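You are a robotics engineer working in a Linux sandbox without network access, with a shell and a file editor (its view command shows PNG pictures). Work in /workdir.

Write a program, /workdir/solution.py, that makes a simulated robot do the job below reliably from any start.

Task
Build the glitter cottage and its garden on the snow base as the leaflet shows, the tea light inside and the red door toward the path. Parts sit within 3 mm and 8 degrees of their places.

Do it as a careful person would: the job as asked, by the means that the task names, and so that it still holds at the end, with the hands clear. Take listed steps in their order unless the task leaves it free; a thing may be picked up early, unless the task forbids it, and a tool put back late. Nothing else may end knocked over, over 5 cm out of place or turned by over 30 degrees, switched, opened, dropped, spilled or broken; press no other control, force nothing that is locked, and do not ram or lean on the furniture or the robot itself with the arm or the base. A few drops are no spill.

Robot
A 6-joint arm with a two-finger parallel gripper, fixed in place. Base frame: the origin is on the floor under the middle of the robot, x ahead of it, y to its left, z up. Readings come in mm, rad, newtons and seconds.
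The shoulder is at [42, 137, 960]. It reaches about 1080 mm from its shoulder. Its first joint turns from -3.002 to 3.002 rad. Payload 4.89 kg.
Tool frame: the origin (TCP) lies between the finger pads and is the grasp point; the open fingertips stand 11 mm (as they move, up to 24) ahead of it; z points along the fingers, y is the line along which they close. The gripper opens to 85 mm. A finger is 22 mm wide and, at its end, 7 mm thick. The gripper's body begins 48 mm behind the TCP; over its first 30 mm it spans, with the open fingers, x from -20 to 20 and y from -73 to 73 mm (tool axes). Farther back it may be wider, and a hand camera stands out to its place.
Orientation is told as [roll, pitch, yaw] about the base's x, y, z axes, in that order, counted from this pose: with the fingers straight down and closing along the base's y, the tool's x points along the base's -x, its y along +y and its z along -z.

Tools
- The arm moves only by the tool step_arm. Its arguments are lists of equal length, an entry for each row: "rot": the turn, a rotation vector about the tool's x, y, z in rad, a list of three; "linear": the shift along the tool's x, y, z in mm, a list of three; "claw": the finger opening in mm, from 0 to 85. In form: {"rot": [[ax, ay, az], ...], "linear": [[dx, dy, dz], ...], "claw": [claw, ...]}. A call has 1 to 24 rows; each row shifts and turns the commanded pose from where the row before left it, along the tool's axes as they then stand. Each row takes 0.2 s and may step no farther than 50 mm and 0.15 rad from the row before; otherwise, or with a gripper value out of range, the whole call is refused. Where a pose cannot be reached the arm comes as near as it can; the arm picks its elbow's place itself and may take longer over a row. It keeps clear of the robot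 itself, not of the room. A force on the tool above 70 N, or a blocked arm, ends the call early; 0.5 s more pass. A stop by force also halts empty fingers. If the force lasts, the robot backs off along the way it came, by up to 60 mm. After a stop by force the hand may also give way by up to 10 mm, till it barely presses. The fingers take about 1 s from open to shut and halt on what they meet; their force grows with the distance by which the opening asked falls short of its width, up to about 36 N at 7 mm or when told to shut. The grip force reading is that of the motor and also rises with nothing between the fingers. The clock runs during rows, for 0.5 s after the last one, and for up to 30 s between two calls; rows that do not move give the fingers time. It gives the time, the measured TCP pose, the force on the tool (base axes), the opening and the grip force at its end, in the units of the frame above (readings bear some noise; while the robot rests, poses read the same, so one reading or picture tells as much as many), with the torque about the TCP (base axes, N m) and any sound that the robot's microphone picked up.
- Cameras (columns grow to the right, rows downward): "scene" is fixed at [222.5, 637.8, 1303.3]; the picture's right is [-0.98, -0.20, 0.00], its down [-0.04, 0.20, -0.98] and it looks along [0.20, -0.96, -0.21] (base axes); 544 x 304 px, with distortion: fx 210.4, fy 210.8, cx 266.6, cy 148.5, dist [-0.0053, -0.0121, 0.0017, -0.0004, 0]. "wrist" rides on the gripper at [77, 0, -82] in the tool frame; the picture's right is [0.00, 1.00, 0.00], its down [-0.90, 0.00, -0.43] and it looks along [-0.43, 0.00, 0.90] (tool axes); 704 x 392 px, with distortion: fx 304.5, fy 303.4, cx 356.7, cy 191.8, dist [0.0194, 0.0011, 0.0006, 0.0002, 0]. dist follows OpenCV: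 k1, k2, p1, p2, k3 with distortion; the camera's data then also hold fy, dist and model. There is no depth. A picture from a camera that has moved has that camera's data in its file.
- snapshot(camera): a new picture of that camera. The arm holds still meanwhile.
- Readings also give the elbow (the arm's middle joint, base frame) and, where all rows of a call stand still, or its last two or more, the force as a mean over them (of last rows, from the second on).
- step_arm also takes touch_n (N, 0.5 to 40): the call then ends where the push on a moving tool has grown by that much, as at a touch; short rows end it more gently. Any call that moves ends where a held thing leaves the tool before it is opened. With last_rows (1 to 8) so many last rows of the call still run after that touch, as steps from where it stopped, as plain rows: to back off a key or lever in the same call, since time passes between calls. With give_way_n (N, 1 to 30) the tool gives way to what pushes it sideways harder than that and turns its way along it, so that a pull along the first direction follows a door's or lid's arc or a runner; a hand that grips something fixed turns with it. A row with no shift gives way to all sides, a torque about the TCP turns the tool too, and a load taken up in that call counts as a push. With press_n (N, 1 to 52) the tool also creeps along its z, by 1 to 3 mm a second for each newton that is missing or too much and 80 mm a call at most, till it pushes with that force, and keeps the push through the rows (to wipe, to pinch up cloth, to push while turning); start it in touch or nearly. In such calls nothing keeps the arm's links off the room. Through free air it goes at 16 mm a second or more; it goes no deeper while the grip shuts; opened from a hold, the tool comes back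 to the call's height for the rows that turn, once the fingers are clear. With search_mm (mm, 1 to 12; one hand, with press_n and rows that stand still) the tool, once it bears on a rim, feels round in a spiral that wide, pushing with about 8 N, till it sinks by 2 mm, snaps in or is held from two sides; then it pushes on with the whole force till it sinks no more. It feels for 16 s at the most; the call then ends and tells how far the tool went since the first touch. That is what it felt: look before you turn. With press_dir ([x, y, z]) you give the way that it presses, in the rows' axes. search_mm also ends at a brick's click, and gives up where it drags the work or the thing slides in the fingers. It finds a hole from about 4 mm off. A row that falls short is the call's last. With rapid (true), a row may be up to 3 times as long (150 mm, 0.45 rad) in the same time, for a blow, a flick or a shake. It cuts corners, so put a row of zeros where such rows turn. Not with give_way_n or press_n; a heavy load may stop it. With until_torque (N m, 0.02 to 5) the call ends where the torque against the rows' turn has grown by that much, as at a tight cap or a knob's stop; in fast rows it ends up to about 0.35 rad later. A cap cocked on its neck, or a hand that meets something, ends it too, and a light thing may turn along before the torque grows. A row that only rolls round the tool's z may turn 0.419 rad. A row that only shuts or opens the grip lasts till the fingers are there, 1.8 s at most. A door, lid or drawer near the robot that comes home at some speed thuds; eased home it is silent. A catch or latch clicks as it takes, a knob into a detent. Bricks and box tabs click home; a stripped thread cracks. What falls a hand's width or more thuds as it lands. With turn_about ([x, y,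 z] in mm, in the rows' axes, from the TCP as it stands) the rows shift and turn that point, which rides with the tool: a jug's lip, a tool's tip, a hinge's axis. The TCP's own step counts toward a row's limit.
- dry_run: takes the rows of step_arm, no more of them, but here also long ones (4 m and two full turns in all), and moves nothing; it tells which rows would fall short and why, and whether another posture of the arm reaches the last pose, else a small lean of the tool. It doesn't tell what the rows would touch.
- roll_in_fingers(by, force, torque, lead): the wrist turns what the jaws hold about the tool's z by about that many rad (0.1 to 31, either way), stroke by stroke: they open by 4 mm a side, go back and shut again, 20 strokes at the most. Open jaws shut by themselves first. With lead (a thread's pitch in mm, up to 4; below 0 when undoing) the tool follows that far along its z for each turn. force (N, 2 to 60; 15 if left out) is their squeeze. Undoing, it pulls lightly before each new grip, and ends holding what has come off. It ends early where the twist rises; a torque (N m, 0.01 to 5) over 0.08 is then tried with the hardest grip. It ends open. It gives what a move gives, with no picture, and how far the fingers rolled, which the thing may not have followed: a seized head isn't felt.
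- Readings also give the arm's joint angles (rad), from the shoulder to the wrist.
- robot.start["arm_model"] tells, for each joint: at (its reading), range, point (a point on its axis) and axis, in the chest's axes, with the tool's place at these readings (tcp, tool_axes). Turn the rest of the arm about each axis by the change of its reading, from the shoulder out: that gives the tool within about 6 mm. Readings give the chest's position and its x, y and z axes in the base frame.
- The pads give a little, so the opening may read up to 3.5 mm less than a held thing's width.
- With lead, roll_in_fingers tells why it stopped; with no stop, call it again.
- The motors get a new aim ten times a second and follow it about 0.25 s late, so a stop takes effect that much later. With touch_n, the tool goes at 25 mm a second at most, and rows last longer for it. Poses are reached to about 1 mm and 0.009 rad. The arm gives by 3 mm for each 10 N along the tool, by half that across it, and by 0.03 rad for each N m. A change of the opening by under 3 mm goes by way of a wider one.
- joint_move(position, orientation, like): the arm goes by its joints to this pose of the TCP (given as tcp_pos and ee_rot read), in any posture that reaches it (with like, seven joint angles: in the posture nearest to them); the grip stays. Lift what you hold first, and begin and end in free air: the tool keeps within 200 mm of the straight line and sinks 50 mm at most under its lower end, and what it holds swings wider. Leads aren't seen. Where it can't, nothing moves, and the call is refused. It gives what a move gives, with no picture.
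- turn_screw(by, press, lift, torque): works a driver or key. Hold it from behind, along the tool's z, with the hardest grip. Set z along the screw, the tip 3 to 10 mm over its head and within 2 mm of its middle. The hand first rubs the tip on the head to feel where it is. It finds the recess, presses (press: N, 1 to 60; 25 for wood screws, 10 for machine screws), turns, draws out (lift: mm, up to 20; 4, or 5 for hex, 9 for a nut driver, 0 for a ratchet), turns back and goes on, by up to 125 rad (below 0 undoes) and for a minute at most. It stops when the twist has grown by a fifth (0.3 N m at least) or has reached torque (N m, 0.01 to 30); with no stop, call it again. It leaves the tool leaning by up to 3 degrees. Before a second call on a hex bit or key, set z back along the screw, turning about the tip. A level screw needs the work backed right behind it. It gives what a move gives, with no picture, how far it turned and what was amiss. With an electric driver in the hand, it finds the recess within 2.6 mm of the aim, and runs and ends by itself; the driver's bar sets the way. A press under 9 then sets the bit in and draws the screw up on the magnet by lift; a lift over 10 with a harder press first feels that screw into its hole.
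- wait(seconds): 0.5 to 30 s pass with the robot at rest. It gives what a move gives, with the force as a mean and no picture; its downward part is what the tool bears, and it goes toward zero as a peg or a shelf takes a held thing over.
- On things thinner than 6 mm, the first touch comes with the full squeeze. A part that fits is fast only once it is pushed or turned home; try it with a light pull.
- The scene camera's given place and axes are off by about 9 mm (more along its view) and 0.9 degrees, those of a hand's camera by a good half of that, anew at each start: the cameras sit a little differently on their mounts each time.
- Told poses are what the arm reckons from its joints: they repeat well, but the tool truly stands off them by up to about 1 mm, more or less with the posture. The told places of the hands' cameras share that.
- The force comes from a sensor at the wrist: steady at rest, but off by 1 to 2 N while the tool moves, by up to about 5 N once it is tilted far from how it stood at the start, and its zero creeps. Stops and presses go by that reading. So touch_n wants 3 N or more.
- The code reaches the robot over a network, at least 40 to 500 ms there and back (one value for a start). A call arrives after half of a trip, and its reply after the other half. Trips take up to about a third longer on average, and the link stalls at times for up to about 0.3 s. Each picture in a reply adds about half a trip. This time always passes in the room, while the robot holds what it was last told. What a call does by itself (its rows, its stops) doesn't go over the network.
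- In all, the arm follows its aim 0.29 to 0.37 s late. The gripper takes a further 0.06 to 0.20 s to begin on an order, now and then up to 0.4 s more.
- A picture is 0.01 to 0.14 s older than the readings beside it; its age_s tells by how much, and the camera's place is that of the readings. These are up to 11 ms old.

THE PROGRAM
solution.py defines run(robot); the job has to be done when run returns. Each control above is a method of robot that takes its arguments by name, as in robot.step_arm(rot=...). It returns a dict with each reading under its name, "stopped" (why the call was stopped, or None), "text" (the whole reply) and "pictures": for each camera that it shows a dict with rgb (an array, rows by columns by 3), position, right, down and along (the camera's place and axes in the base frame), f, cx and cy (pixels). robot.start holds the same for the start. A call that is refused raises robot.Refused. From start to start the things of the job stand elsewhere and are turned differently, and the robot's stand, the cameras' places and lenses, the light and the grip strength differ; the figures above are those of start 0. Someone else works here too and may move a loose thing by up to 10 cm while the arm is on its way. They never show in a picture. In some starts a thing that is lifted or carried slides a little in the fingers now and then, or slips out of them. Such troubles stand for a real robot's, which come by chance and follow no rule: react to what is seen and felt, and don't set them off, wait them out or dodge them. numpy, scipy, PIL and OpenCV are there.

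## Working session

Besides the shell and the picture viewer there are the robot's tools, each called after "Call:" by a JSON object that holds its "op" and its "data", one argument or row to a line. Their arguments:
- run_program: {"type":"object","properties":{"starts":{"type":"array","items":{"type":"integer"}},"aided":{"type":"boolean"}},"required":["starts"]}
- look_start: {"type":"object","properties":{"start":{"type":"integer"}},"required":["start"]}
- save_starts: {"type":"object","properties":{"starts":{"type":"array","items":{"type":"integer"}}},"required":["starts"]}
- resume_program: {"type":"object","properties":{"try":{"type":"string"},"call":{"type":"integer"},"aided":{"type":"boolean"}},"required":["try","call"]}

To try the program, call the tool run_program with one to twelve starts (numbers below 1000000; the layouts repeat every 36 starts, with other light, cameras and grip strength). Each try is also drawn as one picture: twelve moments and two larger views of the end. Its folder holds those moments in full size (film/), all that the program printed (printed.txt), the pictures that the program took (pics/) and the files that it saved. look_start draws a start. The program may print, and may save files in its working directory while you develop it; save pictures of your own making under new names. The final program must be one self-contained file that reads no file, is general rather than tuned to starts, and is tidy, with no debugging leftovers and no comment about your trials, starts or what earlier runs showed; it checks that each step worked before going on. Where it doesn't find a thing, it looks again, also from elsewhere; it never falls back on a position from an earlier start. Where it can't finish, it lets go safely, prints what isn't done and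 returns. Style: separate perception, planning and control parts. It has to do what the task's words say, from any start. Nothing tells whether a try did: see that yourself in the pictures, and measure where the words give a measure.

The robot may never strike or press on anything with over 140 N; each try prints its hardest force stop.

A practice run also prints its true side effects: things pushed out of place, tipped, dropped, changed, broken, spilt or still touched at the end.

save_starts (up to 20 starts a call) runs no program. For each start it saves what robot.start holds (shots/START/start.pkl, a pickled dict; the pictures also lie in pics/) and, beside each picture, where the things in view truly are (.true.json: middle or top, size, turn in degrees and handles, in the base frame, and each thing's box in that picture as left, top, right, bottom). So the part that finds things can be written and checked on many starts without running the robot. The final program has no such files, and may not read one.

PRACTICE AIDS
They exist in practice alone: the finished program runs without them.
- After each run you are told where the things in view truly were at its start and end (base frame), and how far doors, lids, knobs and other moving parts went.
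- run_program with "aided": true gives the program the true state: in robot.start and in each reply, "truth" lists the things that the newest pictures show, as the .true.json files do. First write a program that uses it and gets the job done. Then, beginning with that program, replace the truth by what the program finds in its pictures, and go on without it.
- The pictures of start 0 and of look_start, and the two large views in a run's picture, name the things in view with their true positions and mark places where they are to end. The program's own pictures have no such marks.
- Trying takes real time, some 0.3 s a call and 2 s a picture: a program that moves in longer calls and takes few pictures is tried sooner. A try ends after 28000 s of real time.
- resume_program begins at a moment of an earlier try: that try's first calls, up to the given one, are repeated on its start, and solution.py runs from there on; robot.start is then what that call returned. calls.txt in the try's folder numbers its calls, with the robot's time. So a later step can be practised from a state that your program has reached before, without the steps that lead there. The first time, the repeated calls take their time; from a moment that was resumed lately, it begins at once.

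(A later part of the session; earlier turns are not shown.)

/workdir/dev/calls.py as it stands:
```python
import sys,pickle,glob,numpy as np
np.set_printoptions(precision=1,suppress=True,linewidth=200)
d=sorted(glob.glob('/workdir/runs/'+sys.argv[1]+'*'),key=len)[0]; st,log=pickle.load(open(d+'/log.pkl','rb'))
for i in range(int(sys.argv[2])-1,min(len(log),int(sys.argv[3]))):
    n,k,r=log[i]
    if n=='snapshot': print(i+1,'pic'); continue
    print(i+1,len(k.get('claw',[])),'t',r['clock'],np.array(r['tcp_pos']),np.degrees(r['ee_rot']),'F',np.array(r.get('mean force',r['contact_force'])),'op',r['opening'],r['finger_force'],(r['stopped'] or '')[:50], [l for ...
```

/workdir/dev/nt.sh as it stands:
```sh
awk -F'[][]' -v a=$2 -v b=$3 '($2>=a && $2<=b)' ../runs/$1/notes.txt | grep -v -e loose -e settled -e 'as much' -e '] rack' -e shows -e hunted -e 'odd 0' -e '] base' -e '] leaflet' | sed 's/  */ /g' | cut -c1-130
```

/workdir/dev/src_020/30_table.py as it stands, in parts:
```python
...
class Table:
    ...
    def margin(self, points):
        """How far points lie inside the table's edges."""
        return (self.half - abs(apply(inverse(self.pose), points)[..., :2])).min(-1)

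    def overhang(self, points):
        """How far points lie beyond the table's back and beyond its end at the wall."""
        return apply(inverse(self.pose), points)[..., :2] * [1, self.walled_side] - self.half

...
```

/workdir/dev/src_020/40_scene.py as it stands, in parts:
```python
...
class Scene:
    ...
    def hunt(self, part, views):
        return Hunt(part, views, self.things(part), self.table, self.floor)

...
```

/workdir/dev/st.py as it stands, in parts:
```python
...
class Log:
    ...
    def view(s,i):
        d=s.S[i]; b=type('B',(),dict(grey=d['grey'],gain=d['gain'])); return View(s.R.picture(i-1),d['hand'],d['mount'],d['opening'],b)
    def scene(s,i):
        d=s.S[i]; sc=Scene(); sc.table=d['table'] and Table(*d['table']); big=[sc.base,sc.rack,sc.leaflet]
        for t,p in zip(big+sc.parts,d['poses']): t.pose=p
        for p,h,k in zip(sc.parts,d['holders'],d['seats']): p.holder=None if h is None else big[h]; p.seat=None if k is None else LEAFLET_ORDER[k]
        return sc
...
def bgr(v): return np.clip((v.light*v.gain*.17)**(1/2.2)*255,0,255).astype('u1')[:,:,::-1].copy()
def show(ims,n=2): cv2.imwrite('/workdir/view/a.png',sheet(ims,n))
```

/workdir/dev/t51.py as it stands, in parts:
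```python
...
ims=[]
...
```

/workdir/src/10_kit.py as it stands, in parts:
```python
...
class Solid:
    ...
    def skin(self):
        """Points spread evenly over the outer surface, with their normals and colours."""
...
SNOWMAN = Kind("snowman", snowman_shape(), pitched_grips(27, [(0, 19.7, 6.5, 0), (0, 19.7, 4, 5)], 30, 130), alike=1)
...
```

```bash
cd /workdir; for s in 1 5 10 19; do echo "--- $s"; grep -E "DROP|TROUBLE|SKIP|drag|on it|fallen|!!.*(thud|left)|SLID" runs/021_start$s/notes.txt | cut -c1-170; done
```

```text
--- 1
[38] DROP tea light [ 560.95 -745.35  806.73]
[39] TROUBLE the tea light was dropped 
[53]   fallen tea light [ 560.96 -743.54  780.91] 0.79 1.32
[250] DROP roof [ 458.52 -850.42  909.47]
[251] TROUBLE the roof was dropped 
[266]   fallen roof [ 462.89 -849.42  784.59] 0.10 1.32
--- 5
[224] DROP green tree [ 817.36 -229.39  826.66]
[225] TROUBLE the green tree was dropped 
[242]   fallen green tree [ 816.35 -229.03  790.87] 0.18 0.87
[309] DROP snowman [ 712.12 -277.96  817.37]
[310] TROUBLE the snowman was dropped 
[327]   fallen snowman [ 711.81 -277.2   777.2 ] 0.30 0.90
[428] DROP fence [ 696.99 -213.27  813.46]
[429] TROUBLE the fence was dropped 
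[445]   fallen fence [ 696.74 -213.33  772.25] 0.36 0.77
--- 10
[218] DROP side wall [ 593.95 -512.01  825.52]
[219] TROUBLE the side wall was dropped 
[265] DROP roof [ 362.86 -661.16  907.96]
[266] TROUBLE the roof was dropped 
[283]   fallen roof [ 362.41 -662.52  791.92] 6.87 1.13
[287] TROUBLE the roof is not where it was 
[304]   fallen roof [ 362.5  -662.76  791.78] 6.89 1.15
[358] DROP green tree [ 413.14 -779.98  820.45]
[359] TROUBLE the green tree was dropped 
[374]   fallen green tree [ 408.61 -783.39  783.12] 0.03 1.06
[410] DROP cream tree [ 223.49 -696.07  894.23]
[411] TROUBLE the cream tree was dropped 
[427]   fallen cream tree [ 266.56 -728.59  762.76] 90.18 1.21
[427] no forced drag
[430] TROUBLE something on the table has moved 
[452]   SLID [-2.62 -0.49  6.49 -5.8  19.98 -6.72]
[455] TROUBLE the cream tree did not come up as it should 
[472]   fallen cream tree [ 266.65 -728.39  762.09] 90.06 1.27
[475] TROUBLE something on the table has moved 
[554] DROP lantern [ 203.89 -704.62  813.06]
[555] TROUBLE the lantern was dropped 
[571]   fallen lantern [ 204.22 -704.87  781.98] 0.14 1.26
[615] DROP snowman [ 172.45 -809.29  807.03]
[616] TROUBLE the snowman was dropped 
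[632]   fallen snowman [ 122.25 -890.21  760.89] 93.74 -0.16
[640]   fallen snowman [ 122.98 -890.2   761.39] 94.08 -0.58
[648]   fallen snowman [ 518.13 -665.27  777.46] 82.92 0.23
[655]   fallen snowman [ 496.82 -619.66  775.94] 113.95 0.36
[655] TROUBLE the arm finds no way to bring the snowman to its place 
[671]   fallen snowman [ 122.53 -889.87  761.05] 94.40 0.07
[679]   fallen snowman [ 123.05 -890.31  761.15] 93.94 -0.48
[687]   fallen snowman [ 522.79 -653.9   778.54] 112.54 0.34
[694]   fallen snowman [ 461.64 -634.16  773.65] 117.54 0.50
[694] TROUBLE the arm finds no way to bring the snowman to its place 
[710]   fallen snowman [ 122.56 -890.22  760.81] 93.75 -0.21
[718]   fallen snowman [ 122.74 -890.31  761.44] 93.95 -0.57
[726]   fallen snowman [ 457.34 -641.11  776.37] 109.26 0.37
[735]   fallen snowman [ 524.19 -641.99  782.  ] 132.82 0.33
[735] TROUBLE the arm finds no way to bring the snowman to its place 
[750]   fallen snowman [ 122.56 -890.    760.99] 93.79 -0.07
[758]   fallen snowman [ 122.59 -890.55  762.15] 94.16 -0.49
[766]   fallen snowman [ 441.16 -704.61  784.76] 68.37 0.40
[773]   fallen snowman [ 477.17 -621.21  774.82] 95.08 0.38
[773] TROUBLE the arm finds no way to bring the snowman to its place 
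[789]   fallen snowman [ 122.63 -889.68  761.3 ] 94.08 -0.12
[797]   fallen snowman [ 122.82 -890.44  761.75] 94.05 -0.56
[805]   fallen snowman [ 462.11 -638.53  769.34] 102.18 0.39
[814]   fallen snowman [ 488.58 -596.07  773.43] 96.94 0.35
[814] TROUBLE the arm finds no way to bring the snowman to its place 
[814] SKIP snowman the arm finds no way to bring the snowman to its place
[830]   fallen snowman [ 122.58 -889.86  761.16] 93.90 0.06
[838]   fallen snowman [ 122.53 -890.42  762.37] 93.91 -0.54
[846]   fallen snowman [ 457.98 -644.43  774.57] 106.12 0.40
[854]   fallen snowman [ 514.08 -639.59  774.73] 86.64 0.39
[891] DROP fence [ 434.95 -494.88  802.89]
[892] TROUBLE the fence was dropped 
[907]   fallen snowman [ 122.72 -890.07  761.13] 93.78 -0.09
[915]   fallen snowman [ 122.8  -890.23  761.7 ] 94.00 -0.49
[924]   fallen snowman [ 453.67 -492.69  758.36] 95.97 0.37
[931]   fallen snowman [ 460.61 -645.19  776.77] 115.50 0.35
[940]   fallen fence [ 446.39 -487.65  754.08] 81.63 1.03
[940]   plan drag fence [-33.94 -33.94   0.  ]
[945]   on it True 0.48 [ 0.1 -0.2  1.6]
[946]   dragged None [-33.29 -33.45  -5.42] [1.4 0.5 2.6]
[964]   fallen snowman [ 443.55 -485.91  760.3 ] 87.92 0.38
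[971]   fallen snowman [ 122.34 -890.51  761.96] 93.90 -0.49
[979]   fallen snowman [ 122.49 -889.93  761.15] 93.95 -0.08
[987]   fallen snowman [ 440.95 -705.19  778.55] 99.17 0.37
[997]   fallen fence [ 446.11 -487.51  754.11] 81.79 1.04
--- 19
[168] DROP side wall [857.02 150.71 862.28]
[169] TROUBLE the side wall was dropped 
[185]   fallen side wall [856.4  150.08 792.13] 0.19 1.12
[195] DROP roof [959.19 -40.81 907.96]
[196] TROUBLE the roof was dropped 
[212]   fallen roof [961.05 -39.4  790.61] 7.28 1.40
[307] DROP cream tree [ 802.22 -224.24  832.98]
[308] TROUBLE the cream tree was dropped 
[324]   fallen cream tree [ 810.23 -222.28  782.86] 0.69 1.11
```

```bash
cd /workdir/dev; sh nt.sh 021_start10 624 641 | cut -c1-150; sh nt.sh 021_start10 940 947 | cut -c1-200; python calls.py 021_start10 941 948 | cut -c1-260; cat t31.py | head -30; cat t49.py
```

```text
[625] seed snowman [ 122.47 -875.96 754.12]
[632] fallen snowman [ 122.25 -890.21 760.89] 93.74 -0.16
[632] seed snowman [ 205.72 -783. 765.12]
[640] fallen snowman [ 122.98 -890.2 761.39] 94.08 -0.58
[640] seed snowman [ 443.93 -670.77 778.12]
[940] fallen fence [ 446.39 -487.65 754.08] 81.63 1.03
[940] plan drag fence [-33.94 -33.94 0. ]
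[943] refit fence (-0.34 0.07 -0.36 | -1 2 -1) 0.75 151.57
[945] on it True 0.48 [ 0.1 -0.2 1.6]
[946] dragged None [-33.29 -33.45 -5.42] [1.4 0.5 2.6]
941 24 t 2236.2 [ 438.4 -503.7  913.4] [  2.9   1.8 -34.5] F [-0.1 -1.2  0.6] op 0.0 26.4  []
942 12 t 2239.3 [ 446.2 -487.9  829.9] [  0.1   0.3 -59.7] F [-0.6 -0.4  1.3] op 0.0 26.2  []
943 pic
944 5 t 2241.8 [ 445.9 -487.5  796.8] [ -0.3   0.  -60.2] F [-0.1 -0.6  0.7] op 0.0 25.6  []
945 20 t 2245.2 [ 446.2 -487.9  779.7] [ -0.3   0.  -60.2] F [ 0.1 -0.2  1.6] op 0.0 26.5 stopped in row 14: the force on the tool changed b []
946 10 t 2247.9 [ 413.1 -521.1  773.8] [ -0.2   0.  -60.2] F [1.4 0.5 2.6] op 0.0 26.4  []
947 8 t 2250.3 [ 412.9 -521.   822.3] [ -0.3   0.  -60.2] F [-0.2 -0.2 -0.2] op 0.0 25.8  []
948 19 t 2254.8 [ 395.6 -429.2 1132.9] [  0.  -11.1 -38.9] F [ 0.3 -0.3  0.1] op 0.0 26.1  []
from st import *
L=Log(sys.argv[1]); ims=[]
for i in map(int,sys.argv[2:]):
    v=L.view(i); sc=L.scene(i); h=L.held(i,sc)
    items=[(t,sc.things()) for t in sc.things() if isinstance(t,Part)]
    ims.append(overlay(globals(),v,items,k=1)); cv2.putText(ims[-1],str(i),(5,20),0,.7,(0,0,255),2)
    print(i,[(t['name'],t['centre'],t.get('tilt')) for t in L.truth(i) if 'gable' in t['name']])
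show(ims)
from st import *
ims=[]
for spec in sys.argv[1:]:
    run,i=spec.split(':')[:2]; i=int(i); L=Log(run); v=L.view(i); sc=L.scene(i); h=L.held(i,sc)
    tcp=v.hand[:3,3]; p=h[0] if h else min((p for p in sc.parts if p.pose is not None),key=lambda p:norm((p.centre-tcp)[:2]))
    if h: p.pose=v.hand@h[2]
    c=v.project(p.centre[None])[0].astype(int); x0=int(np.clip(c[0]-100,0,504)); y0=int(np.clip(c[1]-100,0,192))
    a=cv2.resize(bgr(v)[y0:y0+200,x0:x0+200],None,fx=2,fy=2,interpolation=cv2.INTER_CUBIC); b=a.copy()
    e=trace(v,p,sc.things(p),1.0); m=e.misfit(p.pose)
    for q,f,mm in zip(v.project(apply(p.pose,e.points)),e.found,m): cv2.circle(b,tuple(((q-[x0,y0])*2+.5).astype(int)),1,(0,255,0) if f and abs(mm)<1 else (0,255,255) if f else (0,0,255),-1)
    cv2.putText(b,spec[-6:],(5,20),0,.6,(0,0,255),2); ims.append(b)
show(ims,4)
```

```bash
cd /workdir/dev; grep -n "hunted" ../runs/021_start10/notes.txt | awk -F'[][]' '$2==632' | cut -c1-120; cat > t58.py <<'E'
from st import *
L=Log('021_start10'); I=[i for i,c in enumerate(L.log) if c[0]=='snapshot'] if hasattr(L,'log') else None
print([a for a in dir(L) if not a.startswith('_')])
E
python t58.py; cat st.py; python calls.py 021_start10 625 633 | cut -c1-60;  python calls.py 021_start10 948 952 | cut -c1-60
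```

```text
619:[632]    hunted [ 122.25 -890.21  760.89] 93.74 0.77 144.24 -0.11
['R', 'S', 'held', 'run', 'scene', 'truth', 'view']
"""rebuilds the scene, view and grasp at a logged picture"""
from common import *
from replay import Replay
load("0","1","2","3","4","5","6")
ECHO=False
def note(*a):
    if ECHO: print(*["%.2f"%x if isinstance(x,(float,np.floating)) else x for x in a])
def off(a,b):
    s=as_six(inverse(a)@b); return "(%.2f %.2f %.2f | %.0f %.0f %.0f)"%(*s[:3],*(1000*s[3:]))
class Log:
    def __init__(s,run): s.R=Replay(run); s.S=pickle.load(open(s.R.dir+'/states.pkl','rb')); s.run=run
    def truth(s,i):
        T=s.R.log[i-1][2].get('truth') or []; return T['things'] if isinstance(T,dict) else T
    def view(s,i):
        d=s.S[i]; b=type('B',(),dict(grey=d['grey'],gain=d['gain'])); return View(s.R.picture(i-1),d['hand'],d['mount'],d['opening'],b)
    def scene(s,i):
        d=s.S[i]; sc=Scene(); sc.table=d['table'] and Table(*d['table']); big=[sc.base,sc.rack,sc.leaflet]
        for t,p in zip(big+sc.parts,d['poses']): t.pose=p
        for p,h,k in zip(sc.parts,d['holders'],d['seats']): p.holder=None if h is None else big[h]; p.seat=None if k is None else LEAFLET_ORDER[k]
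        return sc
    def held(s,i,sc):
        d=s.S[i]['grasp']; return d and (sc.parts[d['part']],Grip(**d['grip']),d['pose'])
def bgr(v): return np.clip((v.light*v.gain*.17)**(1/2.2)*255,0,255).astype('u1')[:,:,::-1].copy()
def show(ims,n=2): cv2.imwrite('/workdir/view/a.png',sheet(ims,n))
625 pic
626 23 t 1332.6 [ 217.9 -847.6  915. ] [   0.   -17.7 -164.7
627 pic
628 23 t 1338.1 [ 144.9 -778.7  914.8] [   0.   -17.5 -105. 
629 pic
630 24 t 1343.9 [ 164.7 -823.2  930.1] [-14.6  27.8  19. ] F
631 7 t 1346.0 [ 170.2 -832.   933. ] [-0.1 33.9 45.5] F [-1
632 pic
633 24 t 1353.4 [ 183.6 -764.9  913. ] [  0.   -0.4 -44.7] F
948 19 t 2254.8 [ 395.6 -429.2 1132.9] [  0.  -11.1 -38.9] F
949 pic
950 13 t 2259.3 [ 373.7 -619.5 1137.8] [  0.2  -1.4 -47.8] F
951 pic
952 12 t 2262.6 [ 213.  -644.4 1113.7] [ -0.2 -10.7 -61.3] F
```

```bash
cd /workdir/dev; cat > t58.py <<'E'
from st import *
L=Log('021_start10'); V=[L.view(i) for i in (627,629,632)]; sc=L.scene(632); p=[q for q in sc.parts if q.kind is SNOWMAN][0]
h=sc.hunt(p,V); ims=[]
for v,m,pr in zip(V,h.maps,h.prospects):
    ims.append(bgr(v)); k=list(np.unique(p.solid.skin[2])).index('snow'); ims.append(cv2.applyColorMap(np.clip(128+127*m[k],0,255).astype('u1'),cv2.COLORMAP_JET))
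print(sc.table.margin(np.array([122.,-890,760])),sc.table.overhang(np.array([122.,-890,760])),sc.table.half)
ims.append(bgr(L.view(943))); ims.append(bgr(L.view(949)))
show(ims)
E
python t58.py; cat ../src/20_view.py
```

```text
5.6945168426857435 [-390.03   -5.69] [259.79 368.96]


# =============================================================================
# Perception: pictures
# =============================================================================

# Each colour: log(green / red), log(green / blue), the spread of these, and the range of
# log brightness against the table's.
COLOURS = {
    "table": (0.45, 0.16, 0.07, -1.7, 0.8),
    "white": (0.0, 0.0, 0.06, 0.8, 3.2),
    "snow": (0.0, 0.03, 0.08, -0.8, 2.0),
    "shade": (0.1, 0.08, 0.1, -4.0, 0.6),
    "stone": (0.02, -0.04, 0.06, -0.6, 1.3),
    "socket": (-0.15, 0.3, 0.15, -2.5, 1.0),
    "ivory": (-0.11, 0.22, 0.07, -0.9, 2.5),
    "paper": (-0.07, 0.17, 0.09, 0.5, 2.6),
    "straw": (-0.17, 0.42, 0.07, -0.7, 1.3),
    "wood": (-0.44, 0.76, 0.1, -2.0, 1.0),
    "amber": (-0.6, 1.55, 0.2, -1.3, 1.5),
    "carrot": (-0.85, 0.6, 0.2, -1.6, 0.8),
    "pane": (-0.47, 0.95, 0.35, -1.3, 2.1),
    "fir": (0.85, 0.55, 0.1, -2.6, -0.5),
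    "blue": (0.62, -0.26, 0.09, -2.0, 1.8),
    "pink": (-0.81, -0.14, 0.11, -2.0, 1.6),
    "red": (-1.45, 0.0, 0.22, -4.0, -0.2),
    "black": (0.05, 0.03, 0.13, -6.0, -1.0),
}
USUAL_GREY = (-0.15, 0.17)


def likeness(tones, colour):
    """How well tones (as View.tones gives them) go with a colour, from 0 to 1."""
    u, v, spread, darkest, brightest = np.moveaxis(np.float32(COLOURS[colour] if isinstance(colour, str) else colour), -1, 0)
    brightness = tones[..., 2]
    spread = spread + 0.08 * np.hypot(u, v) + 0.05 * np.maximum(-1 - brightness, 0)
    off = ((tones[..., 0] - u) ** 2 + (tones[..., 1] - v) ** 2) / spread ** 2
    off += (np.maximum(np.maximum(darkest - brightness, brightness - brightest), 0) / 0.2) ** 2
    return 1 / (1 + (off / 4) ** 2)


def told_camera(picture):
    return frame(picture["position"], np.array([picture["right"], picture["down"], picture["along"]]).T)


class View:
    """A picture and where it was taken from. All wrist views share one mount, which calibration refines."""

    def __init__(self, picture, hand=None, mount=None, opening=None, before=None):
        self.hand = told_camera(picture) if hand is None else hand
        self.mount = np.eye(4) if mount is None else mount
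        self.opening, self.load = opening, []
        self.light = (picture["rgb"].astype(np.float32) / 255) ** 2.2
        self.size = np.array(self.light.shape[1::-1])
        self.focal = np.array([picture["f"], picture.get("fy", picture["f"])])
        self.middle = np.array([picture["cx"], picture["cy"]])
        self.distortion = np.array(picture.get("dist", np.zeros(5)), float)
        soft = cv2.GaussianBlur(self.light, (0, 0), 1.2)
        red, green, blue = np.moveaxis(np.log(soft + 0.002), -1, 0)
        hue = np.stack([green - red, green - blue], -1)
        self.grey = before.grey if before else USUAL_GREY if opening is None else np.median(hue[self.fingers(0)], axis=0)
        hue -= self.grey
        self.green = (hue[..., 0] > 0.34) & (hue.sum(-1) > 0.31) & (abs(hue[..., 1]) < 0.3)
        self.gain = before.gain if before else np.full(3, 10, np.float32)
        if self.green.mean() > 0.03:
            table = np.exp([-COLOURS["table"][0], 0, -COLOURS["table"][1]])
            self.gain = np.float32(table / np.median(soft[self.green], axis=0))
        self.tones = self.tone(cv2.GaussianBlur(self.light, (0, 0), 0.7))

    def tone(self, light):
        """Hue (two values) and brightness, on a log scale that the table's colour fixes."""
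        red, green, blue = np.moveaxis(np.log(np.maximum(light, 0) * self.gain + 0.015), -1, 0)
        return np.stack([green - red, green - blue, green], -1)

    @property
    def pose(self):
        return self.hand @ self.mount

    @property
    def eye(self):
        return self.pose[:3, 3]

    def lens(self, local):
        """Pixels of points given in the camera's frame."""
        k1, k2, p1, p2, k3 = self.distortion
        x, y = np.moveaxis(np.clip(local[..., :2] / np.maximum(local[..., 2:], 1e-3), -1.6, 1.6), -1, 0)
        r2 = x * x + y * y
        swell = 1 + r2 * (k1 + r2 * (k2 + r2 * k3))
        return self.middle + self.focal * np.stack([x * swell + 2 * p1 * x * y + p2 * (r2 + 2 * x * x),
                                                    y * swell + 2 * p2 * x * y + p1 * (r2 + 2 * y * y)], -1)

    def project(self, points):
        return self.lens(apply(inverse(self.pose), points))

    def rays(self, pixels):
        """Unit directions through pixels, in the base frame."""
        local = np.c_[(pixels - self.middle) / self.focal, np.ones(len(pixels))]
        for _ in range(3):
            local[:, :2] += (pixels - self.lens(local)) / self.focal
        return unit(local) @ self.pose[:3, :3].T

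    def within(self, pixels, margin=1):
        return ((pixels >= margin) & (pixels <= self.size - 1 - margin)).all(-1)

    @staticmethod
    def read(image, pixels, smooth=cv2.INTER_LINEAR):
        """Values of an image at a two-dimensional array of pixels."""
        return cv2.remap(image, pixels.astype(np.float32), None, smooth, borderMode=cv2.BORDER_REPLICATE)

    def fingers(self, margin=3):
        """Mask of what the fingers hide, and the load: corners of convex pieces, in the tool frame."""
        mask = np.zeros(self.light.shape[:2], np.uint8)
        if self.opening is not None:
            for outline in [piece.corners for piece in fingers_shape(round(self.opening)).pieces] + self.load:
                corners = apply(inverse(self.mount), outline)
                pixels = self.middle + self.focal * corners[:, :2] / np.maximum(corners[:, 2:], 8)
                cv2.fillConvexPoly(mask, cv2.convexHull(pixels.round().astype(np.int32)), 1)
        return cv2.dilate(mask, np.ones((2 * margin + 1,) * 2)) > 0
```

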